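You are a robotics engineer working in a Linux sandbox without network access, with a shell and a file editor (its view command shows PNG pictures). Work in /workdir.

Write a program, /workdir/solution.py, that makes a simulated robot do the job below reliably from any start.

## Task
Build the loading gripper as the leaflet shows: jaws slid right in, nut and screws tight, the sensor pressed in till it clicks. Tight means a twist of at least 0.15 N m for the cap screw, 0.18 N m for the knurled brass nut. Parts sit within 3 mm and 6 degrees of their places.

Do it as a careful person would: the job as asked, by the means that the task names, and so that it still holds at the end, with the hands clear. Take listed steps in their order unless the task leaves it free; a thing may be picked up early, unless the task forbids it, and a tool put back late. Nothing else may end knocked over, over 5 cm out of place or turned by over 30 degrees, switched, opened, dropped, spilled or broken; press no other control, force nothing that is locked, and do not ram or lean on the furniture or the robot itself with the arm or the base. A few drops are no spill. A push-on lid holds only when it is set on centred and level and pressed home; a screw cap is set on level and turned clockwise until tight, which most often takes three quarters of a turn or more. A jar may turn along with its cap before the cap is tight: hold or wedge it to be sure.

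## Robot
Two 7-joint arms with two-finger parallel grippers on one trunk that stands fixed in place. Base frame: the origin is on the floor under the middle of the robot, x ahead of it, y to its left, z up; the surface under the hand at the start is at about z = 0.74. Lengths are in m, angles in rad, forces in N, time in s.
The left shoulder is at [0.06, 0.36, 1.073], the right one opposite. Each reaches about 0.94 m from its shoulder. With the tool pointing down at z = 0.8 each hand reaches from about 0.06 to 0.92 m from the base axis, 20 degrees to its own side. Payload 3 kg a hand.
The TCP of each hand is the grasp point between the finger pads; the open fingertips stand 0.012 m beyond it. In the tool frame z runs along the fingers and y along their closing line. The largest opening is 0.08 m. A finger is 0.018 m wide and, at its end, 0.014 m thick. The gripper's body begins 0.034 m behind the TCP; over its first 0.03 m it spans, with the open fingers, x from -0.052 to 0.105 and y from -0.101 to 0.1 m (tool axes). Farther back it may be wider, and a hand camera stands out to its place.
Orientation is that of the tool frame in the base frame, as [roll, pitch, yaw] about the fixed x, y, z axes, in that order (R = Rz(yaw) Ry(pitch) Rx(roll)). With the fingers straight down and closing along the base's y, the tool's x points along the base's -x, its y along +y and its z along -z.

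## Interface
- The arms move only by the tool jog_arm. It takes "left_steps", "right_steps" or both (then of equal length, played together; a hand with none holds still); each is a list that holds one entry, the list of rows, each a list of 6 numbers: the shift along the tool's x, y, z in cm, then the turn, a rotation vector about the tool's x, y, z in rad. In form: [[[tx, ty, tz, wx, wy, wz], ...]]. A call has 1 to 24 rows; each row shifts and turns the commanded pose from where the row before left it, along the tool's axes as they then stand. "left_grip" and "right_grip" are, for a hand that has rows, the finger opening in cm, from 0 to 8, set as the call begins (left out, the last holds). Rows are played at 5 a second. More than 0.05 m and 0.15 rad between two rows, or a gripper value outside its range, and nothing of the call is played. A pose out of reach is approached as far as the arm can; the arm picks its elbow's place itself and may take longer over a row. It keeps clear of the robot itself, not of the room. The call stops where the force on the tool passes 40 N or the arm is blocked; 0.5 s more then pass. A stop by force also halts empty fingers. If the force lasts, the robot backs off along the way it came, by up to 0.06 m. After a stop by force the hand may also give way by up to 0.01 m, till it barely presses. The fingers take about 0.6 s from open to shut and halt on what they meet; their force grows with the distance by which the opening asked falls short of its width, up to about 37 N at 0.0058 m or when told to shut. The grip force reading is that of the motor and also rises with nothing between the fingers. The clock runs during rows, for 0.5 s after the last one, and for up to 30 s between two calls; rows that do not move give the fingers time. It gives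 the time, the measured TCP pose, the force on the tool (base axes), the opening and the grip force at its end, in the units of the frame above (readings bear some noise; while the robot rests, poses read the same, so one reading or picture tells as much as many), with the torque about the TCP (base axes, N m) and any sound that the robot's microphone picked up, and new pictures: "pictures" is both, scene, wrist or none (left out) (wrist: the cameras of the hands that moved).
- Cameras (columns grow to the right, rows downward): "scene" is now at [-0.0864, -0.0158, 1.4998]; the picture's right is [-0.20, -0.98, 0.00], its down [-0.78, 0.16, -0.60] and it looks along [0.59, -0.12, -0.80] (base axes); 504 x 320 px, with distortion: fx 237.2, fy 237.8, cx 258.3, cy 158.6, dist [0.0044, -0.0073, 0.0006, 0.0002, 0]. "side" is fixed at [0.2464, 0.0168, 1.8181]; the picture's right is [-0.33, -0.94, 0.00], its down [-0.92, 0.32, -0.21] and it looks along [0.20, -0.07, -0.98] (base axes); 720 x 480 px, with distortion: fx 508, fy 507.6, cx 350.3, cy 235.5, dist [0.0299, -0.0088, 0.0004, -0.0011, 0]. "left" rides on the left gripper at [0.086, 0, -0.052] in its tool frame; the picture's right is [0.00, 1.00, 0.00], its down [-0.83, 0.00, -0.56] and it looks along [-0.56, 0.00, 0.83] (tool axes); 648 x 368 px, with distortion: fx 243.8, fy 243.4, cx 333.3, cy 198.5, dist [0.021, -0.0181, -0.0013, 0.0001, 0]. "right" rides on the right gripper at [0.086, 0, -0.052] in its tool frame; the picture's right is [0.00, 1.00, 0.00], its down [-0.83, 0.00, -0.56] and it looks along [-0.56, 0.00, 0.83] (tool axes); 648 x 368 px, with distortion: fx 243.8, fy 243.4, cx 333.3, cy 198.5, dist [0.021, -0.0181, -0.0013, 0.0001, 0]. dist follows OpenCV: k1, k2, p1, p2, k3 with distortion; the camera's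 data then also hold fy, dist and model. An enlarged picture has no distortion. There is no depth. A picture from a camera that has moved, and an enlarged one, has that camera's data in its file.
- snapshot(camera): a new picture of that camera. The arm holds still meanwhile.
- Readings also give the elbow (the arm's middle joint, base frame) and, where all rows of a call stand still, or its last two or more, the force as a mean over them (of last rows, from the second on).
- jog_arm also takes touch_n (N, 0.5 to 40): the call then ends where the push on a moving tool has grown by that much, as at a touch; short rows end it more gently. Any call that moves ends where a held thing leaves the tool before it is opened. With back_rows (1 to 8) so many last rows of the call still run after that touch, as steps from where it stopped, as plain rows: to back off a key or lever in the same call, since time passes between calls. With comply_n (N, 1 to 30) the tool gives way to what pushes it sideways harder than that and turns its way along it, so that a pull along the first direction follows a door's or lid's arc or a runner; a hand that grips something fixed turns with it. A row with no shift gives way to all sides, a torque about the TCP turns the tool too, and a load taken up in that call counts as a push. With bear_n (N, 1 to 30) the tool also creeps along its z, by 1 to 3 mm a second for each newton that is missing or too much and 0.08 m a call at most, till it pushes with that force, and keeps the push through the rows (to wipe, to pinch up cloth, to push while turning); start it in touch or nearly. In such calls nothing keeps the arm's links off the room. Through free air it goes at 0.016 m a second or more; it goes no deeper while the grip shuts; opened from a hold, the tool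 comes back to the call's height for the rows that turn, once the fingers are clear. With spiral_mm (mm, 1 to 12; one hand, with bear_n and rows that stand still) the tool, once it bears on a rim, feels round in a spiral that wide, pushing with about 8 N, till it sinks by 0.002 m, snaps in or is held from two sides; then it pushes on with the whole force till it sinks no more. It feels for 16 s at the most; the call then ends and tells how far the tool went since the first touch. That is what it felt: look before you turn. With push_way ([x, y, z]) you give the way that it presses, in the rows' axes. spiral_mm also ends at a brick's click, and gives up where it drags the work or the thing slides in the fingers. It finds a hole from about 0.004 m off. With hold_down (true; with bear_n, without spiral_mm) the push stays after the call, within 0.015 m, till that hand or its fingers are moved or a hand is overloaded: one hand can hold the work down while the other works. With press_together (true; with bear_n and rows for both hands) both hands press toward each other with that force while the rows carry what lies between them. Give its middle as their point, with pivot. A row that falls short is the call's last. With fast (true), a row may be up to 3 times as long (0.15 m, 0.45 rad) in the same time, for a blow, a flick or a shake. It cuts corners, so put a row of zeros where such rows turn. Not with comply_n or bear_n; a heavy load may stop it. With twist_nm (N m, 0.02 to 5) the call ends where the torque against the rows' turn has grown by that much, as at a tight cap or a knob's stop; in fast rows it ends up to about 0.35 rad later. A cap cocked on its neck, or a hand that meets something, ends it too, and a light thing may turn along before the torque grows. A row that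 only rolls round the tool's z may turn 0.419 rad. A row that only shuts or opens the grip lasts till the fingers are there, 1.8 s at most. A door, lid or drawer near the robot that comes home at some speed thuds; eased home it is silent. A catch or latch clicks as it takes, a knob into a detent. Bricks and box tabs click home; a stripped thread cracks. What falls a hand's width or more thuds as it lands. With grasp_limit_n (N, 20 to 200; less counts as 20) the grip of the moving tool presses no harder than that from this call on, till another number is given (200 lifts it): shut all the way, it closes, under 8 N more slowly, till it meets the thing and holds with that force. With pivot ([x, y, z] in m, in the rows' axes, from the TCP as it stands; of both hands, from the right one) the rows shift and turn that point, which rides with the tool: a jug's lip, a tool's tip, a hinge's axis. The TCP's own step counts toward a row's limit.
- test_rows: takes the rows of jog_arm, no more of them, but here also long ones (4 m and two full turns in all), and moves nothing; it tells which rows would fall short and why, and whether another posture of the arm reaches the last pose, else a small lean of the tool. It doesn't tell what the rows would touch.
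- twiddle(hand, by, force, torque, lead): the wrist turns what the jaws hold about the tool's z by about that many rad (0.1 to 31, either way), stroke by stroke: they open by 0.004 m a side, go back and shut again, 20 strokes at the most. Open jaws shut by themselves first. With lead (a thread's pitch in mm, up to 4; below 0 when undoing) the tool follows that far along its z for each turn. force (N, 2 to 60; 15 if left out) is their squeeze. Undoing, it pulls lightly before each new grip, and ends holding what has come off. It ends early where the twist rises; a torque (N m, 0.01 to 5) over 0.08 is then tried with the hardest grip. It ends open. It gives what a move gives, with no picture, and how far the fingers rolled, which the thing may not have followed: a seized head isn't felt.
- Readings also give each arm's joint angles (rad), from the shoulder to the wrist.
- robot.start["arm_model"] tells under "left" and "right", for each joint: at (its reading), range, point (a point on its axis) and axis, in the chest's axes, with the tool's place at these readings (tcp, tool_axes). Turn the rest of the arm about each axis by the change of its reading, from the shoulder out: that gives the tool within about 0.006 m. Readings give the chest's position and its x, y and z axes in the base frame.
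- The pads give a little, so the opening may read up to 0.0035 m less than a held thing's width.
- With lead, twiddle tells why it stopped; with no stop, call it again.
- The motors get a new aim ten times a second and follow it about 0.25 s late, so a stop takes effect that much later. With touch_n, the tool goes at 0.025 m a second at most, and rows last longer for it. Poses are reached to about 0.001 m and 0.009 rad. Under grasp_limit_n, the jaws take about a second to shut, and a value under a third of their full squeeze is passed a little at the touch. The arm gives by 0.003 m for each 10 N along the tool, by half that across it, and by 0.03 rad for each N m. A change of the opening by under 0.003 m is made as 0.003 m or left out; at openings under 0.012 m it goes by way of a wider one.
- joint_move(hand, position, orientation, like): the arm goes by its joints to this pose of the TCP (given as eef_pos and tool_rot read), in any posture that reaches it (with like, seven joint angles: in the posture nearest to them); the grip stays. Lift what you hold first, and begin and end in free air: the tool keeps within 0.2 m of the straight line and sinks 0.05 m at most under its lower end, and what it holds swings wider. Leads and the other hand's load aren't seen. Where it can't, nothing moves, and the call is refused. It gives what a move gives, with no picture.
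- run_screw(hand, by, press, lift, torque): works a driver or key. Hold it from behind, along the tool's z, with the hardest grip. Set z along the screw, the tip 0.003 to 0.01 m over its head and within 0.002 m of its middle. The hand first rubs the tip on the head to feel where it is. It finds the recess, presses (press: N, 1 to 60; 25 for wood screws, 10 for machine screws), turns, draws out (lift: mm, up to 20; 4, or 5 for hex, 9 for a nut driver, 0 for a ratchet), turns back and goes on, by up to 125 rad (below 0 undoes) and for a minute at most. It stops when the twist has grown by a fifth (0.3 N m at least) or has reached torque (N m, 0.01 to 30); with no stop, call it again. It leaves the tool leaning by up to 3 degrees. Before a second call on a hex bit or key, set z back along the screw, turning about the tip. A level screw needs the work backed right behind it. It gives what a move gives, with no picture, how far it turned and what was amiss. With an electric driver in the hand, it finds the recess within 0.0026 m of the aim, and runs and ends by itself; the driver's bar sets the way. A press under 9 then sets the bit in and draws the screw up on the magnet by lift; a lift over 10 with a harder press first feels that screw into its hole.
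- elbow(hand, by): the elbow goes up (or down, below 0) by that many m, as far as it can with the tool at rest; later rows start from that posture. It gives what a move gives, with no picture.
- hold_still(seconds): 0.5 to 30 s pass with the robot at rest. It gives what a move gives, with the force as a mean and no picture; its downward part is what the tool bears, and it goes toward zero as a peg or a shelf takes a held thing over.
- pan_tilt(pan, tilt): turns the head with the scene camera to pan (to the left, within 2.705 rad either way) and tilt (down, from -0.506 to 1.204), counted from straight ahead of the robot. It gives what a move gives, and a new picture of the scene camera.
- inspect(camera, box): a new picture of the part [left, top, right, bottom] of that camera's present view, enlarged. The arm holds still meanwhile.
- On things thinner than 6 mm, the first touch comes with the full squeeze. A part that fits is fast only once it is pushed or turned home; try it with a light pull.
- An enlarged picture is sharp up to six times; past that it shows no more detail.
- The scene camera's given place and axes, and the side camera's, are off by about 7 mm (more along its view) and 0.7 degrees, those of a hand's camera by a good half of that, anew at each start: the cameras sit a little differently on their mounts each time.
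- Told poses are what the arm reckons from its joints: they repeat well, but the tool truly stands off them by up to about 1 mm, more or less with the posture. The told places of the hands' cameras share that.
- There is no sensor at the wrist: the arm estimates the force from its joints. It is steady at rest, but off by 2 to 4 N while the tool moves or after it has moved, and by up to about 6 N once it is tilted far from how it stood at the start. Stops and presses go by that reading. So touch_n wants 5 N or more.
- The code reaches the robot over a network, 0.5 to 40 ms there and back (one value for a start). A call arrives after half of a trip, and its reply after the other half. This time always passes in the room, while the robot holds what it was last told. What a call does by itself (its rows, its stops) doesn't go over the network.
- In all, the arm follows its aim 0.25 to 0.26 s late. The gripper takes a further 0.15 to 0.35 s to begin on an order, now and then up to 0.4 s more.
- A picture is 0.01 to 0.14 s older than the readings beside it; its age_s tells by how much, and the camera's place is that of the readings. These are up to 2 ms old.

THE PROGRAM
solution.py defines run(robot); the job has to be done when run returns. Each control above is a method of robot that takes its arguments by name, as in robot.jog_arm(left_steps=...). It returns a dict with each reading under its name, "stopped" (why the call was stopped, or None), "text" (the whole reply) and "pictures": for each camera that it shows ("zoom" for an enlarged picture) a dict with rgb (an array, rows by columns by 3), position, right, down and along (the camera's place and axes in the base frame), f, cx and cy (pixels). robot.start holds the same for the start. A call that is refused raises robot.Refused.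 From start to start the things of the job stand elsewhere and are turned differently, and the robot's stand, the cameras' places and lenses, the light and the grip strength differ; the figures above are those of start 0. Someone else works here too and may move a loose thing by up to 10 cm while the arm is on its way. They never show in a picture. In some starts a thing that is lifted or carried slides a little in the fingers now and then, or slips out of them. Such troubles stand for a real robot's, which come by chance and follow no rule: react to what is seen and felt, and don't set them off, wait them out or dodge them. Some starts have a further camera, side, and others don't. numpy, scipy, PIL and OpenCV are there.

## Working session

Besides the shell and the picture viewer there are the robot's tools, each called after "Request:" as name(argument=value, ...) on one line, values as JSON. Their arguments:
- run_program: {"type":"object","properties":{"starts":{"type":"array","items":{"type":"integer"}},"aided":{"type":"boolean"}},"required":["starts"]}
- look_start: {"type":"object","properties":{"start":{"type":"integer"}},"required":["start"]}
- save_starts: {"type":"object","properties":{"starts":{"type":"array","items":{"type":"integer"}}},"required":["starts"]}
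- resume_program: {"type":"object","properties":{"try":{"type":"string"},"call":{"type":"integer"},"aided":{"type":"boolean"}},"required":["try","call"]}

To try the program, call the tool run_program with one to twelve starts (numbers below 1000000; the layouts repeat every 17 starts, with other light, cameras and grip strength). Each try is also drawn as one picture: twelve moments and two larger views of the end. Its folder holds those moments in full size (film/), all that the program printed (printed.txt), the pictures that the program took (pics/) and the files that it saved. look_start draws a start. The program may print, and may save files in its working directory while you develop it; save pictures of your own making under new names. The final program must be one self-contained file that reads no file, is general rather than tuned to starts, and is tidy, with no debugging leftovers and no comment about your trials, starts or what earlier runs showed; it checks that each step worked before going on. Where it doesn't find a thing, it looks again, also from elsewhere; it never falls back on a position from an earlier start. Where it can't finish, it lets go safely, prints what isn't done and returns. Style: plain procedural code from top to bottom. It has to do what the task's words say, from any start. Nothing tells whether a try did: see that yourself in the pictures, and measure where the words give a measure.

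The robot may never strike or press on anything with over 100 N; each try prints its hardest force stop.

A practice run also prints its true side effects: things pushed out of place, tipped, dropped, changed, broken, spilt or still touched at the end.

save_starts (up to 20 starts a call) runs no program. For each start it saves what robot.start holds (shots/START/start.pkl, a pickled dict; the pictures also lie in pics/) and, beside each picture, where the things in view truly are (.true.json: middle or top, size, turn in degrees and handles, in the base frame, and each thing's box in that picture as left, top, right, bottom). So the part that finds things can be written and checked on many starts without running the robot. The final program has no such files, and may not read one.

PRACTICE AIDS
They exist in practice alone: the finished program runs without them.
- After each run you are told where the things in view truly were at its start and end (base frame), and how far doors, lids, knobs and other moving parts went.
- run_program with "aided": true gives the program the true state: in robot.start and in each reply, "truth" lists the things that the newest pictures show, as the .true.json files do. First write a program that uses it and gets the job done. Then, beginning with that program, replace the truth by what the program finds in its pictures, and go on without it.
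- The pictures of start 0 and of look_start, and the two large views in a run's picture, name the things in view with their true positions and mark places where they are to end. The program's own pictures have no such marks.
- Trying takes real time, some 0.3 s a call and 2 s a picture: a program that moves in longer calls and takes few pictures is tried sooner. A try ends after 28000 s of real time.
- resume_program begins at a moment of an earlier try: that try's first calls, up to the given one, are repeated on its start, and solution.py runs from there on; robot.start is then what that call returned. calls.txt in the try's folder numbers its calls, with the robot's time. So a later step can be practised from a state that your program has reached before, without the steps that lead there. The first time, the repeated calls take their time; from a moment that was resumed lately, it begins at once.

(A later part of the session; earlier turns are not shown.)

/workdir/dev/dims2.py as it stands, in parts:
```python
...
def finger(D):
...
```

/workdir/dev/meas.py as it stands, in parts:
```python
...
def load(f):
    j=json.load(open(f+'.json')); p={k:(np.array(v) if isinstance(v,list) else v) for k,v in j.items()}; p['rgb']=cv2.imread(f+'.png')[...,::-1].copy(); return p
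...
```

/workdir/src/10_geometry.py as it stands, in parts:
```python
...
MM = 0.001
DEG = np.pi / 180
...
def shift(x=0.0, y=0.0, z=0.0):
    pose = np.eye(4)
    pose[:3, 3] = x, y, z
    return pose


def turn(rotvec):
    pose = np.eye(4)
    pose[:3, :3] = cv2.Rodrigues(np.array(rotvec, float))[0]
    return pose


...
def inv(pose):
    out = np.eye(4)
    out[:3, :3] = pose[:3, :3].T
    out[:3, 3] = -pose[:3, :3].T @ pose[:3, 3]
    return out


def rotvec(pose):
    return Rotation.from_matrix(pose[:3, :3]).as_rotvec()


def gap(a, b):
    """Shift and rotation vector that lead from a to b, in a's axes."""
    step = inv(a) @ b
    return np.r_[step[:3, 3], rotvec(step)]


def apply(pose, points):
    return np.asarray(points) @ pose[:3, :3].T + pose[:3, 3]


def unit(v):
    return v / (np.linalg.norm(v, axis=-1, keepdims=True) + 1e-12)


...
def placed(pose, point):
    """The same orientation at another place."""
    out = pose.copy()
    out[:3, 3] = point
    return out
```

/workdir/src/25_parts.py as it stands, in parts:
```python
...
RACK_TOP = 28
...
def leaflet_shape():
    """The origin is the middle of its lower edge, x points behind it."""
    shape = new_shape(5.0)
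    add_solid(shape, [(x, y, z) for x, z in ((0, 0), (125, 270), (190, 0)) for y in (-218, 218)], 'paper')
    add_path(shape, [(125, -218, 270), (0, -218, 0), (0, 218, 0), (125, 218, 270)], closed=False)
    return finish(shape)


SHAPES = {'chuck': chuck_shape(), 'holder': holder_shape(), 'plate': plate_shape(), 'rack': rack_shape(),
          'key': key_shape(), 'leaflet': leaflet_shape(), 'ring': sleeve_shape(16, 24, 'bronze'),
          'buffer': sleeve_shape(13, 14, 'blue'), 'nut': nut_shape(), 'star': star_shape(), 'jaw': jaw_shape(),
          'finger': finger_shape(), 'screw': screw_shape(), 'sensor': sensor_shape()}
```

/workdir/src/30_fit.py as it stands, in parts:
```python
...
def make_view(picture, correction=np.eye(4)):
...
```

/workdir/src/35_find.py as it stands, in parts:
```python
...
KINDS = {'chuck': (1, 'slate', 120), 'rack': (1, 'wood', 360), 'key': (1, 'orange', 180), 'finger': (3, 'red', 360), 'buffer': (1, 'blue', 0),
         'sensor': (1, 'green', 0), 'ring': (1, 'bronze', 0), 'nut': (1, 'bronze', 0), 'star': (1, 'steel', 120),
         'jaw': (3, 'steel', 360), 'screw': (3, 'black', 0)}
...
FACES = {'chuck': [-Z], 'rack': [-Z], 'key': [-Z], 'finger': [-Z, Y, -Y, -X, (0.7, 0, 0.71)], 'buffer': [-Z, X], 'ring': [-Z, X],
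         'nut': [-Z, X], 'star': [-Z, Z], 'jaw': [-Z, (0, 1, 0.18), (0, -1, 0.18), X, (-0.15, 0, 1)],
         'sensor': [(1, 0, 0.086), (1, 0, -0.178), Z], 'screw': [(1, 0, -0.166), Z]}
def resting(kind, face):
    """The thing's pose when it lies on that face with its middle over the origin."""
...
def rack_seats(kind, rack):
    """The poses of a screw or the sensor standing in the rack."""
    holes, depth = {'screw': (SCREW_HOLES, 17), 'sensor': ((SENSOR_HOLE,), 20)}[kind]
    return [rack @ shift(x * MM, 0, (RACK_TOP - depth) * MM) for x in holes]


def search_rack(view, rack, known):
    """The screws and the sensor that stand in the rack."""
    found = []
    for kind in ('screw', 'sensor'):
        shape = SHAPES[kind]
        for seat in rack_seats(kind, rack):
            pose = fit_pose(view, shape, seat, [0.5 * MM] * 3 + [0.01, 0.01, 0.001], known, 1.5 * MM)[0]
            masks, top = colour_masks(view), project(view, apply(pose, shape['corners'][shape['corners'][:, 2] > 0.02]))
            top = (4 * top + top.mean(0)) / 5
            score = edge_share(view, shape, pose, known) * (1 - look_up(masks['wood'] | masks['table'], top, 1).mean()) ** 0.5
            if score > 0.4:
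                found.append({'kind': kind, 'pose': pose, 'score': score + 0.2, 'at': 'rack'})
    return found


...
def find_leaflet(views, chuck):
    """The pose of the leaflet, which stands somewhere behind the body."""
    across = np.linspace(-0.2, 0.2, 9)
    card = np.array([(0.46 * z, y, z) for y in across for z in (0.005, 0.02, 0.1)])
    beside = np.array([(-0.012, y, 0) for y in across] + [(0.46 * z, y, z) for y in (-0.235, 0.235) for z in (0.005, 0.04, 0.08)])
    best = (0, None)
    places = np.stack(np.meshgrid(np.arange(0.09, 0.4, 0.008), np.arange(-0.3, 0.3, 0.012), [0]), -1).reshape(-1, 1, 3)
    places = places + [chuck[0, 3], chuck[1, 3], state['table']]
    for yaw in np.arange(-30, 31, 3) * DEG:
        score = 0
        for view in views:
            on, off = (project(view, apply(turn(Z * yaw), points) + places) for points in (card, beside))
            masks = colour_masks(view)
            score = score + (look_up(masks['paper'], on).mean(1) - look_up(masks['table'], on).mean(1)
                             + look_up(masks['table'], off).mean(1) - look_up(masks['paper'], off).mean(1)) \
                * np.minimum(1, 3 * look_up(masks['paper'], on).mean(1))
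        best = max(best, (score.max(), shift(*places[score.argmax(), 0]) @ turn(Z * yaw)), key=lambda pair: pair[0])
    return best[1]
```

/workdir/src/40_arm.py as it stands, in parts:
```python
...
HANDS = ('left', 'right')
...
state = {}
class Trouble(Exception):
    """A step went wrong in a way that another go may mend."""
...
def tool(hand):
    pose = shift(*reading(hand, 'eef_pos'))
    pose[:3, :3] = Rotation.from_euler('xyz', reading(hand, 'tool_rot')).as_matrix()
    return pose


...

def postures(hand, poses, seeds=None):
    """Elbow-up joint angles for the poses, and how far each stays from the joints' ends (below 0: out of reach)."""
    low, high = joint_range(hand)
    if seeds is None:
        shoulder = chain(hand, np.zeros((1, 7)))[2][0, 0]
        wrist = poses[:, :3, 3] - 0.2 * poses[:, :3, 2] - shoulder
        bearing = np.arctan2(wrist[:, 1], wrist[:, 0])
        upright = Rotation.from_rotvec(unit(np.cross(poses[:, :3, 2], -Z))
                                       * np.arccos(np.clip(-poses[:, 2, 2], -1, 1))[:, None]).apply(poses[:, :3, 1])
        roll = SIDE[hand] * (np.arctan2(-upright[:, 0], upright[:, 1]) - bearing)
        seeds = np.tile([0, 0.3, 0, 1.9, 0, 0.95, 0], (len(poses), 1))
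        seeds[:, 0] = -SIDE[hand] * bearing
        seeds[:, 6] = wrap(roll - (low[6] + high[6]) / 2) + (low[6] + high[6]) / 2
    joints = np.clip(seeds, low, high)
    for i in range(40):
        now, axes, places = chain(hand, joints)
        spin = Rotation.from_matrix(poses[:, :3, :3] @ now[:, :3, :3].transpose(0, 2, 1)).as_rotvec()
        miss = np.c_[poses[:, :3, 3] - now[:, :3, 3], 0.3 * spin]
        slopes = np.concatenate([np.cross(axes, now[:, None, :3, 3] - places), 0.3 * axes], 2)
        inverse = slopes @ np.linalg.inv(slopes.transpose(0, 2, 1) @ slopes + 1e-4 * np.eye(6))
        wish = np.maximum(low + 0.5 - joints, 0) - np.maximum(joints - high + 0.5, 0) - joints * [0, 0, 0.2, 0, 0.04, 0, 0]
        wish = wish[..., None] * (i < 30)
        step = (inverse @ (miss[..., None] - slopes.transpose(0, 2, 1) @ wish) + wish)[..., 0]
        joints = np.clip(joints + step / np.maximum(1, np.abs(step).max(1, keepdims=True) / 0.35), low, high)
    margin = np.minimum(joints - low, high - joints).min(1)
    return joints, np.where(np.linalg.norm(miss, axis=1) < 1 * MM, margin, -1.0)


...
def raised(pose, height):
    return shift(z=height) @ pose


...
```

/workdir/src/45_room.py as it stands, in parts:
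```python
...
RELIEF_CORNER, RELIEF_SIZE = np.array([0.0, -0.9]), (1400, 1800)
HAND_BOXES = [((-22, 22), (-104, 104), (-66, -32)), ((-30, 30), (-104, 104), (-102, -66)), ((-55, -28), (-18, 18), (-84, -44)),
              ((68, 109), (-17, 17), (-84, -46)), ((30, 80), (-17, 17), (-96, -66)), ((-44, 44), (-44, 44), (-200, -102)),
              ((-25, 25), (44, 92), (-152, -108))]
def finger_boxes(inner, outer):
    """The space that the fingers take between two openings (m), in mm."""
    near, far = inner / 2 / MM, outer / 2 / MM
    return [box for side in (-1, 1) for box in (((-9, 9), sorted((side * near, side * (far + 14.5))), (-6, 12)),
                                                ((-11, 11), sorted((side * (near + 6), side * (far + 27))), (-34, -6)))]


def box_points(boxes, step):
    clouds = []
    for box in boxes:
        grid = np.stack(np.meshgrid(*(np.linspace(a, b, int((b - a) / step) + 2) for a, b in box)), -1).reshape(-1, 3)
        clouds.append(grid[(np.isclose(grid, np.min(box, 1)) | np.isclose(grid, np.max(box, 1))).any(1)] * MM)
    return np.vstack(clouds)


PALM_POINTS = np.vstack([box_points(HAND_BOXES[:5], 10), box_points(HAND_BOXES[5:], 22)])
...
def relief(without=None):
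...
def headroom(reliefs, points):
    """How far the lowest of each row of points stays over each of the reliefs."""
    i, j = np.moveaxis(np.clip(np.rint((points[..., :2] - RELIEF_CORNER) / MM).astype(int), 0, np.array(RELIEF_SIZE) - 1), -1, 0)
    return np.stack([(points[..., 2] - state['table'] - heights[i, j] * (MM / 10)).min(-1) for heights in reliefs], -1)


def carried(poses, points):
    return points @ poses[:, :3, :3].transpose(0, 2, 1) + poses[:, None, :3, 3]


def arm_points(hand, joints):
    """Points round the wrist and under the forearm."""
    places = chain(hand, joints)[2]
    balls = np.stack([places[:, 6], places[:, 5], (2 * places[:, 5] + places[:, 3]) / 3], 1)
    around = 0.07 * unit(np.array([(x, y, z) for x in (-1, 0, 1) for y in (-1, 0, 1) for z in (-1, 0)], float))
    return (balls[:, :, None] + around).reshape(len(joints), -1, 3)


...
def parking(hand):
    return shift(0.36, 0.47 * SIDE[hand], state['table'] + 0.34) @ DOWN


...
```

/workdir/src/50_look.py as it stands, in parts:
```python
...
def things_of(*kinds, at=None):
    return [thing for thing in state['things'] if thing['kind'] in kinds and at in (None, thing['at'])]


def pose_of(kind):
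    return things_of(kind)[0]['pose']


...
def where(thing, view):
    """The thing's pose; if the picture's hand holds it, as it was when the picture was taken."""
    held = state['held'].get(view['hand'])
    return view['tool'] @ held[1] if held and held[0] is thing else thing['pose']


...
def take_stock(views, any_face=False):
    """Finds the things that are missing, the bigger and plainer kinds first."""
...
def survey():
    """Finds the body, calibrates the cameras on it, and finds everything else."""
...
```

Request:
run_program(starts=[0,8], aided=true)

```text
start 0: the program ran to its end; ended at 46 s after 33 calls; force stops 0; side effects: none; picture: runs/013_start0/film.png
truly, at the start (base frame, m): base jaw middle [0.61, 0.056, 0.757], turned 103.0 degrees; gripper finger middle [0.346, 0.01, 0.765], turned -73.0 degrees; base jaw middle [0.527, 0.054, 0.757], turned 45.0 degrees; gripper finger middle [0.441, 0.242, 0.765], turned -120.0 degrees; base jaw middle [0.513, 0.163, 0.757], turned -36.0 degrees; gripper finger middle [0.522, 0.292, 0.765], turned -138.0 degrees; bronze ring middle [0.522, -0.184, 0.752], turned 47.0 degrees; blue buffer middle [0.384, 0.171, 0.747], turned -87.0 degrees; pusher star middle [0.42, -0.188, 0.747], turned -148.0 degrees; cap screw middle [0.588, -0.203, 0.745], turned 140.0 degrees; cap screw middle [0.414, -0.303, 0.745], turned 37.0 degrees; cap screw middle [0.562, -0.339, 0.745], turned 153.0 degrees; knurled brass nut middle [0.442, -0.463, 0.746], turned 117.0 degrees; green sensor middle [0.565, -0.5, 0.749], turned 10.0 degrees; cross-handled hex key middle [0.652, -0.345, 0.798], turned -83.0 degrees; screw rack middle [0.51, -0.34, 0.754], turned -90.0 degrees
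truly, at the end (base frame, m): base jaw middle [0.61, 0.056, 0.757], turned 103.0 degrees; gripper finger middle [0.346, 0.01, 0.765], turned -73.0 degrees; base jaw middle [0.527, 0.054, 0.757], turned 45.0 degrees; gripper finger middle [0.441, 0.242, 0.765], turned -120.0 degrees; base jaw middle [0.513, 0.163, 0.757], turned -36.0 degrees; gripper finger middle [0.522, 0.292, 0.765], turned -138.0 degrees; bronze ring middle [0.522, -0.184, 0.752], turned 47.0 degrees; blue buffer middle [0.384, 0.171, 0.747], turned -87.0 degrees; pusher star middle [0.42, -0.188, 0.747], turned -148.0 degrees; cap screw middle [0.588, -0.203, 0.745], turned 140.0 degrees; cap screw middle [0.414, -0.303, 0.745], turned 37.0 degrees; cap screw middle [0.562, -0.339, 0.745], turned 153.0 degrees; knurled brass nut middle [0.442, -0.463, 0.746], turned 117.0 degrees; green sensor middle [0.565, -0.5, 0.749], turned 10.0 degrees; leaflet middle [0.834, -0.066, 0.873], turned -86.0 degrees; cross-handled hex key middle [0.652, -0.345, 0.798], turned -83.0 degrees
[]

start 8: the program ran to its end; ended at 44 s after 29 calls; force stops 0; side effects: none; picture: runs/013_start8/film.png
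truly, at the start (base frame, m): base jaw middle [0.626, 0.256, 0.757], turned -42.0 degrees; gripper finger middle [0.538, 0.435, 0.765], turned -135.0 degrees; base jaw middle [0.718, 0.33, 0.757], turned 149.0 degrees; gripper finger middle [0.606, 0.077, 0.765], turned -167.0 degrees; base jaw middle [0.811, 0.437, 0.757], turned 122.0 degrees; gripper finger middle [0.603, 0.335, 0.765], turned 97.0 degrees; bronze ring middle [0.722, 0.265, 0.752], turned -158.0 degrees; blue buffer middle [0.722, 0.497, 0.747], turned -33.0 degrees; pusher star middle [0.67, -0.044, 0.747], turned -90.0 degrees; cap screw middle [0.632, -0.169, 0.745], turned 103.0 degrees; cap screw middle [0.543, -0.118, 0.763], turned -88.0 degrees; cap screw middle [0.756, -0.174, 0.745], turned -175.0 degrees; knurled brass nut middle [0.645, -0.371, 0.746], turned -25.0 degrees; green sensor middle [0.694, -0.165, 0.749], turned 69.0 degrees; cross-handled hex key middle [0.836, -0.196, 0.798], turned -81.0 degrees; screw rack middle [0.544, -0.143, 0.754], turned -88.0 degrees
truly, at the end (base frame, m): base jaw middle [0.626, 0.256, 0.757], turned -42.0 degrees; gripper finger middle [0.538, 0.435, 0.765], turned -135.0 degrees; base jaw middle [0.718, 0.33, 0.757], turned 149.0 degrees; gripper finger middle [0.606, 0.077, 0.765], turned -167.0 degrees; base jaw middle [0.811, 0.437, 0.757], turned 122.0 degrees; gripper finger middle [0.603, 0.335, 0.765], turned 97.0 degrees; bronze ring middle [0.722, 0.265, 0.752], turned -158.0 degrees; blue buffer middle [0.722, 0.497, 0.747], turned -33.0 degrees; pusher star middle [0.67, -0.044, 0.747], turned -90.0 degrees; cap screw middle [0.632, -0.169, 0.745], turned 103.0 degrees; cap screw middle [0.543, -0.118, 0.763], turned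 -88.0 degrees; cap screw middle [0.756, -0.174, 0.745], turned -175.0 degrees; knurled brass nut middle [0.645, -0.371, 0.746], turned -25.0 degrees; green sensor middle [0.694, -0.165, 0.749], turned 69.0 degrees; leaflet middle [0.942, 0.139, 0.873], turned -99.0 degrees; screw rack middle [0.544, -0.143, 0.754], turned -88.0 degrees
[]
```

```bash
cd /workdir; cat runs/013_start0/log.txt runs/013_start8/log.txt; cut -c1-150 runs/013_start0/calls.txt | head -20; python3 -c "
import pickle
d=pickle.load(open('runs/013_start0/survey.pkl','rb'))
for t in d[2]:
    if t['name'] not in ('base jaw','gripper finger','cap screw'): print({k:v for k,v in t.items() if k!='box'})" | cut -c1-200 | tail -12
```

```text
[28 c22] calibrate right [ 3.539 -1.048  0.808 -3.305  0.813  0.916  2.554  1.453 -3.94  -5.707 -1.028  0.74 ] [0.523 0.866 0.658 0.64  0.659 0.714] 5
[46 c33] calibrate left [-1.394 -0.285  0.95  -0.857  0.246 -3.097  1.277  0.693 -4.063 -0.981 -1.585  9.893] [1.161 0.329 1.608 1.347 0.645 0.739] 5
[46 c33] found rack [ 0.509 -0.34   0.754] -90 0.9
[46 c33] found finger [0.44  0.242 0.765] -121 0.87
[46 c33] found finger [0.522 0.291 0.765] -138 0.87
[46 c33] found finger [0.345 0.009 0.765] -73 0.85
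[46 c33] found key [ 0.652 -0.345  0.795] 98 0.6
[46 c33] found star [ 0.418 -0.17   0.746] 62 0.93
[46 c33] found nut [ 0.441 -0.463  0.746] 0 0.88
[46 c33] found ring [ 0.521 -0.184  0.752] -2 0.77
[46 c33] found buffer [0.382 0.17  0.747] 0 0.75
[46 c33] found jaw [0.609 0.057 0.757] 104 0.88
[46 c33] found jaw [0.526 0.052 0.757] 45 0.82
[46 c33] found jaw [0.512 0.163 0.757] -36 0.76
[46 c33] found sensor [ 0.565 -0.499  0.75 ] 121 0.72
[46 c33] found screw [ 0.561 -0.339  0.746] 28 0.88
[46 c33] found screw [ 0.414 -0.303  0.746] 165 0.85
[46 c33] found screw [ 0.588 -0.203  0.746] 15 0.82
[46 c33] missing [] 30.744072681
[26 c18] calibrate right [-5.263  1.282 -0.067  0.044  3.179  6.613 -0.814 -0.806 -5.69  -6.048  3.751  3.343] [0.159 0.268 0.461 0.585 0.462 0.5  ] 3
[44 c29] calibrate left [ 0.217 -0.143  0.84   0.202 -0.169 -5.206 -2.104 -3.318 -2.139  0.949 -3.736 -4.457] [0.582 0.262 0.477 0.571 0.287 0.567] 5
[44 c29] found rack [ 0.544 -0.143  0.754] -88 0.93
[44 c29] found finger [0.605 0.079 0.765] -167 0.88
[44 c29] found finger [0.539 0.435 0.765] -135 0.86
[44 c29] found finger [0.602 0.335 0.765] 97 0.84
[44 c29] found key [ 0.836 -0.195  0.795] 100 0.82
[44 c29] found star [ 0.655 -0.034  0.746] 121 0.89
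[44 c29] found nut [ 0.646 -0.371  0.746] 0 0.87
[44 c29] found ring [0.721 0.267 0.752] 0 0.85
[44 c29] found buffer [0.721 0.498 0.747] 0 0.79
[44 c29] found jaw [0.626 0.256 0.757] -42 0.84
[44 c29] found jaw [0.811 0.437 0.757] 123 0.8
[44 c29] found jaw [0.716 0.333 0.757] 153 0.74
[44 c29] found sensor [ 0.693 -0.163  0.75 ] 180 0.68
[44 c29] found screw [ 0.542 -0.117  0.763] -88 1.09
[44 c29] found screw [ 0.632 -0.168  0.746] -130 0.94
[44 c29] found screw [ 0.755 -0.173  0.746] -48 0.93
[44 c29] missing [] 28.363080692
1 1.9 s joint_move
2 3.2 s joint_move
3 3.2 s inspect
4 5.0 s joint_move
5 5.0 s inspect
6 6.8 s joint_move
7 8.8 s joint_move
8 8.8 s inspect
9 10.5 s joint_move
10 10.5 s inspect
11 11.9 s joint_move
12 12.0 s inspect
13 17.9 s joint_move
14 18.0 s inspect
15 21.0 s joint_move
16 21.0 s inspect
17 23.0 s joint_move
18 23.0 s inspect
19 25.9 s joint_move
20 26.0 s inspect
{'name': 'bronze ring', 'centre': [0.522, -0.184, 0.752], 'size': [0.032, 0.032, 0.024], 'yaw': 47.0, 'tilt': 0, 'foot_top_z': [0.74, 0.764]}
{'name': 'blue buffer', 'centre': [0.384, 0.171, 0.747], 'size': [0.026, 0.026, 0.014], 'yaw': -87.0, 'tilt': 0, 'foot_top_z': [0.74, 0.754]}
{'name': 'pusher star', 'centre': [0.42, -0.188, 0.747], 'size': [0.081, 0.072, 0.013], 'yaw': -148.0, 'tilt': 0, 'foot_top_z': [0.74, 0.753]}
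{'name': 'knurled brass nut', 'centre': [0.442, -0.463, 0.746], 'size': [0.027, 0.027, 0.012], 'yaw': 117.0, 'tilt': 0, 'foot_top_z': [0.74, 0.752]}
{'name': 'green sensor', 'centre': [0.565, -0.5, 0.749], 'size': [0.019, 0.019, 0.046], 'yaw': 10.0, 'tilt': 94, 'foot_top_z': [0.737, 0.762]}
{'name': 'leaflet', 'centre': [0.834, -0.066, 0.873], 'size': [0.42, 0.193, 0.265], 'yaw': -86.0, 'tilt': 0, 'foot_top_z': [0.74, 1.005]}
{'name': 'screw rack', 'centre': [0.51, -0.34, 0.754], 'size': [0.17, 0.04, 0.028], 'yaw': -90.0, 'tilt': 0, 'foot_top_z': [0.74, 0.768]}
{'name': 'cross-handled hex key', 'centre': [0.652, -0.345, 0.798], 'size': [0.072, 0.018, 0.105], 'yaw': -83.0, 'tilt': 0, 'foot_top_z': [0.746, 0.851]}
{'name': 'key stand', 'centre': [0.652, -0.345, 0.76], 'size': [0.05, 0.05, 0.04], 'yaw': -83.0, 'tilt': 0, 'foot_top_z': [0.74, 0.78]}
```

```bash
cd /workdir && python3 - <<'EOF'
s=open('src/25_parts.py').read()
s=s.replace("((0, 0), (125, 270), (190, 0)) for y in (-218, 218)]","((0, 0), (134, 266), (193, 0)) for y in (-210, 210)]")
s=s.replace("[(125, -218, 270), (0, -218, 0), (0, 218, 0), (125, 218, 270)]","[(134, -210, 266), (0, -210, 0), (0, 210, 0), (134, 210, 266)]")
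open('src/25_parts.py','w').write(s)
s=open('src/35_find.py').read()
s=s.replace("(0.46 * z, y, z)","(0.5 * z, y, z)").replace("for y in (-0.235, 0.235)","for y in (-0.223, 0.223)")
s=s.replace("'score': score + 0.2, 'at': 'rack'","'score': score + 0.15, 'at': 'rack'")
open('src/35_find.py','w').write(s)
EOF
cat > src/55_plan.py <<'EOF'


# ---------------------------------------------------------------- choosing hand and grip

# Ways to hold each kind: a point on it (mm), the closing line, the width there (mm), the angles (degrees) about that line
# at which the hand may come, the places on the pads (x, z in mm) for that point, and a cost.
LEANS, ALL_ROUND = (0, -15, 15, -30, 30, -45, 45), range(-180, 180, 15)
DEEP, TIP = [(0, 4), (0, 7)], [(0, 7), (-4.5, 7.5), (4.5, 7.5)]
HOLDS = {'ring': [((0, 0, 17), Y, 32, LEANS, DEEP, 0), ((0, 0, 12), Y, 32, range(-60, 61, 15), DEEP, 0.5)],
         'buffer': [((0, 0, 7.5), Y, 26, range(-60, 61, 15), [(0, 5.5)] + TIP, 0)],
         'nut': [((0, 0, 6.5), Y, 26.6, range(-60, 61, 15), TIP, 0)],
         'star': [((0, 0, 10), Y, 23, (0,), [(0, 8.3)], 0), ((0, 0, 10.5), Y, 23, LEANS[1:5], [(-4, 9), (4, 9)], 1.5),
                  ((30, 0, 3), Y, 9.4, ALL_ROUND, [(0, 10), (-7, 10), (7, 10)], 2)],
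         'jaw': [((0, 0, 22), Y, 18.1, LEANS, [(0, 6)] + TIP[1:], 0), ((12, 0, 22), Y, 18.1, LEANS, [(0, 6)] + TIP[1:], 0.4),
                 ((-12, 0, 22), Y, 18.1, LEANS[:1], [(0, 6)], 0.8), ((0, 0, 15), X, 52, ALL_ROUND, TIP, 1)],
         'finger': [((-21.5, 0, 36), Y, 22, range(-75, 76, 15), DEEP[:1], 0), ((4, 0, 5.5), Y, 22, LEANS, TIP, 0.5),
                    ((-21.5, 0, 18), Y, 22, ALL_ROUND, TIP, 1), ((-3, 0, 5), X, 46, ALL_ROUND, TIP, 1)],
         'screw': [((0, 0, 21), Y, 13, np.arange(-180, 180, 7.5), [(0, 9), (-3, 9), (3, 9), (-5, 9), (5, 9)], 0)],
         'sensor': [((0, 0, 37), Y, 15.8, np.arange(-112.5, 113, 7.5), [(0, 3)] + TIP, 0)]}
PLAY = 5 * MM  # between each open finger and the thing
SPINS = [turn(Z * angle * DEG) for angle in range(0, 360, 15)]


def make_grips(kind):
    """Tool poses in the thing's axes that leave the thing itself clear of the hand."""
    grips, shape = [], SHAPES[kind]
    cloud = np.vstack([shape['edges'][:, :3], shape['corners']])
    for point, line, width, angles, spots, cost in HOLDS[kind]:
        boxes = np.array(finger_boxes((width + 0.7) * MM, width * MM + 2 * PLAY) + HAND_BOXES) * MM
        for angle in angles:
            for closing in (line, -line):
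                axes, coming = shift(*np.array(point) * MM), apply(turn(line * angle * DEG), -Z)
                axes[:3, :3] = np.c_[np.cross(closing, coming), closing, coming]
                for x, z in spots:
                    pose = axes @ shift(-x * MM, 0, -z * MM)
                    local = apply(inv(pose), cloud)[:, None]
                    if not ((local > boxes[..., 0]) & (local < boxes[..., 1])).all(2).any():
                        grips.append((pose, width * MM, cost + 0.05 * abs(x) + 0.03 * z, angle == 0 and line is Y, x * MM))
    return dict(zip(('pose', 'width', 'cost', 'straight', 'aside'), map(np.array, zip(*grips))))


GRIPS = {kind: make_grips(kind) for kind in HOLDS}


def alike(kind, pose):
    """All the poses in which the thing looks and works the same."""
    period = KINDS[kind][2]
    if period:
        return [pose @ turn(Z * angle * DEG) for angle in range(0, 360, period)]
    if abs(pose[2, 2]) < 0.9:
        pose = pose @ turn(Z * np.arctan2(pose[2, 1], pose[2, 0]))
    flipped = [pose @ shift(z=2 * SHAPES[kind]['middle'][2]) @ turn(X * np.pi)] if kind in ('ring', 'buffer', 'nut') else []
    return [one @ spin for one in [pose] + flipped for spin in SPINS]


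def site(poses, lifts=(0,), **more):
    """A place where a thing is taken or left.

    lifts: heights over it (mm) at which the thing may be let go; sweep: other poses, relative to the thing's, that the hand
    passes there; grips: a test for the grips that will do; on: the thing that it lies on."""
    return {'poses': np.array(poses), 'lifts': lifts, 'sweep': [np.eye(4)], 'grips': None, 'on': None, **more}


def crowding(poses, widths, reliefs):
    """A cost for how near the hand comes to other things in each pose; endless where it would touch."""
    costs = np.zeros(len(poses))
    for width in set(widths):
        rows = np.flatnonzero(widths == width)
        fingers = headroom(reliefs, carried(poses[rows], box_points(finger_boxes(width, width + 2 * PLAY), 3))) > 0.45 * MM
        costs[rows] = np.array([np.inf, 2, 0.8, 0.25, 0])[fingers.sum(1)]
    rows = np.flatnonzero(np.isfinite(costs))
    palm = headroom(reliefs[1:], carried(poses[rows], PALM_POINTS))
    costs[rows] += np.where(palm[:, 0] < 0.5 * MM, np.inf, np.clip(1 - palm[:, 1] / (8 * MM), 0, 2) + 0.4 * (palm[:, 2] < 8 * MM))
    return costs


def hover_over(pose):
    return raised(pose, max(0.06, state['table'] + 0.19 - pose[2, 3]))


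def rate(kind, place, reliefs, wanted=None):
    """For each hand and grip: the cost of holding the thing at that place, the thing's pose then, and the joint angles."""
    grips = GRIPS[kind]
    count = len(grips['pose'])
    wanted = np.ones((2, count), bool) if wanted is None else wanted
    tools = place['poses'][:, None] @ grips['pose']
    fit = (tools[..., 2, 2] < -np.cos(77 * DEG)) & (np.abs(tools[..., 2, 1]) < 0.2) & wanted.any(0)
    if place['grips']:
        fit &= place['grips'](grips, tools)
    ways, rows = np.nonzero(fit)
    poses, costs = place['poses'][ways], np.full(len(rows), np.inf)
    for lift in place['lifts']:
        todo = np.flatnonzero(~np.isfinite(costs))
        poses[todo] = raised(place['poses'][ways[todo]], lift * MM)
        costs[todo] = 0.08 * lift + np.max([crowding(poses[todo] @ step @ grips['pose'][rows[todo]], grips['width'][rows[todo]],
                                                     reliefs) for step in place['sweep']], axis=0)
    costs += grips['cost'][rows] / 2 + 1.2 * np.arccos(np.clip(-tools[ways, rows, 2, 2], -1, 1)) ** 2
    best = {'cost': np.full((2, count), np.inf), 'pose': np.zeros((2, count, 4, 4)), 'joints': np.zeros((2, count, 7)), 'site': place}
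    for h, hand in enumerate(HANDS):
        free = np.flatnonzero(np.isfinite(costs) & wanted[h, rows])
        if not len(free):
            continue
        held = grips['pose'][rows[free]]
        joints, margin = postures(hand, poses[free] @ held)
        for other in [poses[free] @ step @ held for step in place['sweep'][1:]] + [np.array([*map(hover_over, poses[free] @ held)])]:
            margin = np.minimum(margin, postures(hand, other, joints, 14)[1])
        margin[headroom(reliefs[-1:], arm_points(hand, joints))[:, 0] < 0] = -1
        total = np.where(margin < 0.06, np.inf, costs[free] + 3 * np.maximum(0.45 - margin, 0) + 0.08 * np.abs(joints[:, 6] - 0.8))
        for i in np.argsort(-total):
            best['cost'][h, rows[free[i]]], best['pose'][h, rows[free[i]]] = total[i], poses[free[i]]
            best['joints'][h, rows[free[i]]] = joints[i]
    return best


def rack_sites(thing):
    if thing['kind'] not in ('screw', 'sensor') or thing['at'] == 'rack':
        return []
    return [site(alike(thing['kind'], seat), (0.5, 4, 7, 9, 11), on=rack, at='rack', entry=(RACK_TOP * MM + state['table'] - seat[2, 3]))
            for rack in things_of('rack') for seat in rack_seats(thing['kind'], rack['pose'])
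            if all(np.linalg.norm((other['pose'] - seat)[:2, 3]) > 10 * MM for other in things_of('screw', 'sensor', at='rack'))]


def table_sites(thing, reliefs, spots=2):
    """Open places on the table, in front of the body and on the thing's side of it, with the thing turned every way."""
    kind, body, sites = thing['kind'], pose_of('chuck')[:2, 3], []
    room = cv2.distanceTransform(np.uint8(reliefs[0] == 0), cv2.DIST_L2, 3) * MM
    grid = body + np.stack(np.meshgrid(np.arange(-0.19, 0.03, 0.01), np.arange(-0.32, 0.33, 0.01)), -1).reshape(-1, 2)
    room = room[tuple(np.int32((grid - RELIEF_CORNER) / MM).T)] - SHAPES[kind]['radius']
    aims = [(0.47, 0), (0.48, 0.22 * np.sign(thing['pose'][1, 3]))][:spots]
    lying = [face for face in FACES[kind] if abs(apply(turn(rotvec(thing['pose'])), unit(np.array(face)))[2] + 1) < 0.02]
    faces = FACES[kind][:1] + (FACES[kind][1:4] if kind in ('jaw', 'finger') and lying != FACES[kind][:1] else [])
    for aim in aims:
        spot = grid[np.argmax(np.minimum(room, 0.06) - 0.2 * np.linalg.norm(grid - aim, axis=1))]
        for face in faces:
            rest = resting(kind, face)
            for yaw in range(0, max(KINDS[kind][2] if abs(rest[2, 2]) > 0.999 else 360, 1), 60):
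                sites.append(site(alike(kind, shift(*spot, state['table']) @ turn(Z * yaw * DEG) @ rest), (0.3,), at='table', entry=0))
    return sites


def plan(thing, goal):
    """The first leg of the cheapest way to the goal: hand, grip, and the ratings of its two ends."""
    kind, reliefs = thing['kind'], relief(thing)
    start, end = rate(kind, site(alike(kind, thing['pose'])), reliefs), rate(kind, goal, reliefs)
    start['cost'] += [[0.3 * (np.linalg.norm(gap(tool(hand), parking(hand))[:3]) < 0.05)] for hand in HANDS]
    ends, togo = [end], [0.0]
    for enough, more in ((5, []), (12, rack_sites(thing)), (np.inf, None)):
        ends += [rate(kind, place, reliefs) for place in (table_sites(thing, reliefs) if more is None else more)]
        togo += [np.inf] * (len(ends) - len(togo))
        for _ in range(3):
            togo = [0.0] + [min(np.min(a['cost'] + b['cost']) + 3 + rest for b, rest in zip(ends, togo)) for a in ends[1:]]
        totals = np.array([start['cost'] + b['cost'] + rest for b, rest in zip(ends, togo)])
        if totals.min() < enough:
            i, h, g = np.unravel_index(totals.argmin(), totals.shape)
            note('plan', kind, HANDS[h], 'to', ends[i]['site']['at'], round(totals.min(), 2), start['cost'][h, g].round(2), ends[i]['cost'][h, g].round(2),
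                 'tilts', [round(np.arccos(min(1, -(e['pose'][h, g] @ GRIPS[kind]['pose'][g])[2, 2])) / DEG) for e in (start, ends[i])], 'grip', GRIPS[kind]['pose'][g][:3, 3] / MM)
            return {'hand': HANDS[h], 'grip': GRIPS[kind]['pose'][g], 'width': GRIPS[kind]['width'][g], 'site': ends[i]['site'],
                    'from': start['pose'][h, g], 'from joints': start['joints'][h, g],
                    'to': ends[i]['pose'][h, g], 'to joints': ends[i]['joints'][h, g]}
    raise Trouble(f'no hand can take the {kind} to its place')
EOF
python3 - <<'EOF'
s=open('/workdir/src/40_arm.py').read()
s=s.replace("def postures(hand, poses, seeds=None):","def postures(hand, poses, seeds=None, rounds=36):").replace("for i in range(40):","for i in range(rounds):").replace("(i < 30)","(i < rounds - 7)")
open('/workdir/src/40_arm.py','w').write(s)
EOF
cat > src/70_steps.py <<'EOF'


# ---------------------------------------------------------------- the steps of the leaflet

def slots():
    return [pose_of('chuck') @ turn(Z * angle * DEG) for angle in (0, 120, 240)]


def post_site(kind, height, lifts):
    poses = [pose_of('chuck') @ shift(z=height * MM) @ turn(Z * np.pi / 3) @ spin for spin in SPINS[::8 if kind == 'star' else 1]]
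    return site(poses, lifts, on=things_of('chuck')[0], at='fitted', entry=(63.1 - height) * MM)


def jaw_site(slot):
    return site([slot @ shift(42 * MM)], sweep=[shift(x * MM) for x in (0, 25, 52)], on=things_of('chuck')[0], at='fitted', entry=0)


def nut_site():
    return site([pose_of('chuck') @ shift(z=60 * MM) @ spin for spin in SPINS], on=things_of('chuck')[0], at='fitted', entry=3.1 * MM,
                sweep=[turn(-Z * angle) for angle in (0, 1.0, 2.0, 3.0)], grips=lambda grips, tools: grips['straight'] & (grips['aside'] == 0))


def finger_site(jaw):
    return site([jaw['pose'] @ shift(6 * MM, 0, 27 * MM)], (0.2,), on=jaw, at='fitted', entry=7 * MM)


STROKE = 33 * DEG


def screw_site(finger):
    def outward(grips, tools):
        return grips['straight'] & (apply(inv(finger['pose']), tools[..., :3, 3])[..., 0] > 4 * MM)
    return site([finger['pose'] @ shift(z=-7.5 * MM) @ spin for spin in SPINS[::12]], on=finger, at='fitted', entry=17 * MM,
                sweep=[turn(Z * angle) for angle in (0, -STROKE, STROKE)], grips=outward)


def sensor_site():
    holder = things_of('holder')[0]
    return site(alike('sensor', holder['pose'] @ shift(z=39 * MM)), (0, 3, 6), on=holder, at='fitted', entry=15 * MM)
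EOF
cat >> dev/env.py <<'EOF'
def note(*a): print(*a)
def keep(*a): pass
def restore(f):
    d,st,tr=pickle.load(open(f,'rb')); state.update(st); state['now']=st['start']; return d,tr
EOF
cat > dev/t5.py <<'EOF'
exec(open('/workdir/dev/env.py').read())
print({k:len(g['pose']) for k,g in GRIPS.items()})
for f in sys.argv[1:]:
    (views,close),tr=restore(f)
    def prep(v):
        w=make_view(dict(rgb=v['rgb'],right=X,down=Y,along=Z,position=Z,f=v['f'],cx=0,cy=0)); w.update(v); return w
    views=[prep(v) for v in views]
    if len(state['things'])<6:
        n=note; note=lambda *a:0; take_stock(views); note=n
    def do(kind,mk):
        for i in range(4):
            th=[t for t in things_of(kind) if t['at']!='fitted'][0]; t0=time.time()
            try: leg=plan(th,mk())
            except Trouble as e: print('!!!',e); th['at']='fitted'; th['pose']=mk()['poses'][0]; return th
            print('      t',round(time.time()-t0,1),'lift',round((leg['to'][2,3]-leg['site']['poses'][0][2,3])/MM,1))
            th['pose']=placed(leg['to'],[*leg['to'][:2,3],leg['site']['poses'][0][2,3]]); th['at']=leg['site']['at']
            if th['at']=='fitted': return th
    do('ring',lambda:post_site('ring',0,(0.5,4,6,8,10)))
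    jaws=[do('jaw',lambda:jaw_site(s)) for s in slots()]
    do('buffer',lambda:post_site('buffer',24,(0.5,4)))
    do('star',lambda:post_site('star',38,(0.3,)))
    do('nut',nut_site)['pose']=pose_of('chuck')@shift(z=.051)
    fs=[do('finger',lambda:finger_site(j)) for j in jaws]
    for f in fs: do('screw',lambda:screw_site(f))
    do('sensor',sensor_site)
EOF
python3 dev/t5.py runs/013_start0/survey.pkl runs/013_start8/survey.pkl | paste - - | cut -c1-170
```

```text
{'ring': 64, 'buffer': 72, 'nut': 54, 'star': 108, 'jaw': 230, 'finger': 274, 'screw': 480, 'sensor': 192}	plan ring right to fitted 2.69 0.21 2.48 tilts [15, 15] grip [-
      t 1.8 lift 6.0	plan jaw left to fitted 1.17 0.59 0.58 tilts [30, 30] grip [-0.147  0.    30.745]
      t 0.3 lift 0.0	plan jaw left to fitted 2.47 1.18 1.29 tilts [45, 45] grip [14.121  0.    30.485]
      t 0.3 lift 0.0	plan jaw right to fitted 0.29 0.15 0.15 tilts [0, 0] grip [ 0.  0. 28.]
      t 0.3 lift 0.0	plan buffer right to fitted 0.78 0.09 0.69 tilts [0, 0] grip [ 0.  0. 13.]
      t 1.6 lift 4.0	plan star left to fitted 1.18 0.14 1.04 tilts [0, 0] grip [ 0.   0.  18.3]
      t 0.3 lift 0.3	plan nut right to fitted 1.04 0.52 0.52 tilts [0, 0] grip [ 0.   0.  13.5]
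      t 0.5 lift 0.0	plan finger right to fitted 0.81 0.38 0.43 tilts [0, 0] grip [-21.5   0.   40. ]
      t 0.2 lift 0.2	plan finger left to fitted 0.39 0.06 0.33 tilts [0, 0] grip [-21.5   0.   40. ]
      t 0.2 lift 0.2	plan finger left to fitted 0.61 0.2 0.42 tilts [0, 0] grip [-21.5   0.   40. ]
      t 0.2 lift 0.2	plan screw right to table 12.99 0.53 0.6 tilts [9, 9] grip [-9.  0. 21.]
      t 15.0 lift 0.3	plan screw left to rack 8.84 1.03 1.3 tilts [43, 37] grip [-7.859  0.    26.314]
      t 14.1 lift 7.0	plan screw right to fitted 3.47 0.27 3.2 tilts [0, 0] grip [ 5.  0. 30.]
      t 1.2 lift 0.0	plan screw left to rack 7.56 1.05 1.3 tilts [43, 37] grip [ 7.859  0.    26.314]
      t 13.8 lift 7.0	plan screw right to fitted 2.17 0.26 1.91 tilts [0, 0] grip [-5.  0. 30.]
      t 1.3 lift 0.0	!!! no hand can take the screw to its place
plan sensor right to fitted 2.78 0.53 2.25 tilts [20, 75] grip [-6.761  0.    38.812]	      t 2.4 lift 0.0
plan ring left to fitted 2.65 0.56 2.09 tilts [30, 30] grip [ 3.5    0.    23.062]	      t 2.1 lift 8.0
plan jaw left to fitted 0.34 0.2 0.14 tilts [0, 0] grip [ 0.  0. 28.]	      t 0.4 lift 0.0
plan jaw left to fitted 0.36 0.24 0.12 tilts [0, 0] grip [ 0.  0. 28.]	      t 0.4 lift 0.0
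plan jaw left to fitted 1.56 0.98 0.58 tilts [0, 0] grip [ 0.  0. 28.]	      t 0.4 lift 0.0
plan buffer left to fitted 0.77 0.09 0.68 tilts [0, 0] grip [ 0.  0. 13.]	      t 1.8 lift 4.0
plan star left to fitted 1.81 0.81 1.0 tilts [0, 0] grip [ 0.   0.  18.3]	      t 0.3 lift 0.3
plan nut right to fitted 1.05 0.11 0.94 tilts [0, 0] grip [ 0.   0.  13.5]	      t 0.7 lift 0.0
plan finger left to table 7.29 2.7 1.11 tilts [30, 30] grip [-13.853   0.     22.245]	      t 1.8 lift 0.3
plan finger left to fitted 0.45 0.08 0.38 tilts [0, 0] grip [-21.5   0.   40. ]	      t 0.3 lift 0.2
plan finger left to fitted 0.43 0.07 0.36 tilts [0, 0] grip [-21.5   0.   40. ]	      t 0.3 lift 0.2
plan finger left to fitted 0.87 0.43 0.44 tilts [0, 0] grip [-21.5   0.   40. ]	      t 0.3 lift 0.2
plan screw left to fitted 3.56 0.26 3.3 tilts [0, 0] grip [-5.  0. 30.]	      t 1.4 lift 0.0
plan screw right to rack 7.88 0.4 2.27 tilts [13, 67] grip [-7.167  0.    27.216]	      t 16.7 lift 4.0
plan screw right to fitted 2.17 0.26 1.91 tilts [0, 0] grip [-5.  0. 30.]	      t 1.5 lift 0.0
plan screw right to table 12.47 0.33 0.37 tilts [9, 9] grip [-9.  0. 16.]	      t 19.4 lift 0.3
plan screw right to rack 8.74 0.9 1.33 tilts [43, 37] grip [-7.859  0.    26.314]	      t 17.5 lift 7.0
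plan screw left to fitted 3.47 0.26 3.21 tilts [0, 0] grip [ 5.  0. 30.]	      t 1.5 lift 0.0
plan sensor right to table 6.01 0.15 0.39 tilts [3, 3] grip [-6.94   0.    36.086]	      t 7.3 lift 0.3
plan sensor left to fitted 2.45 0.27 2.17 tilts [20, 75] grip [ 6.761  0.    38.812]	      t 2.8 lift 0.0
```

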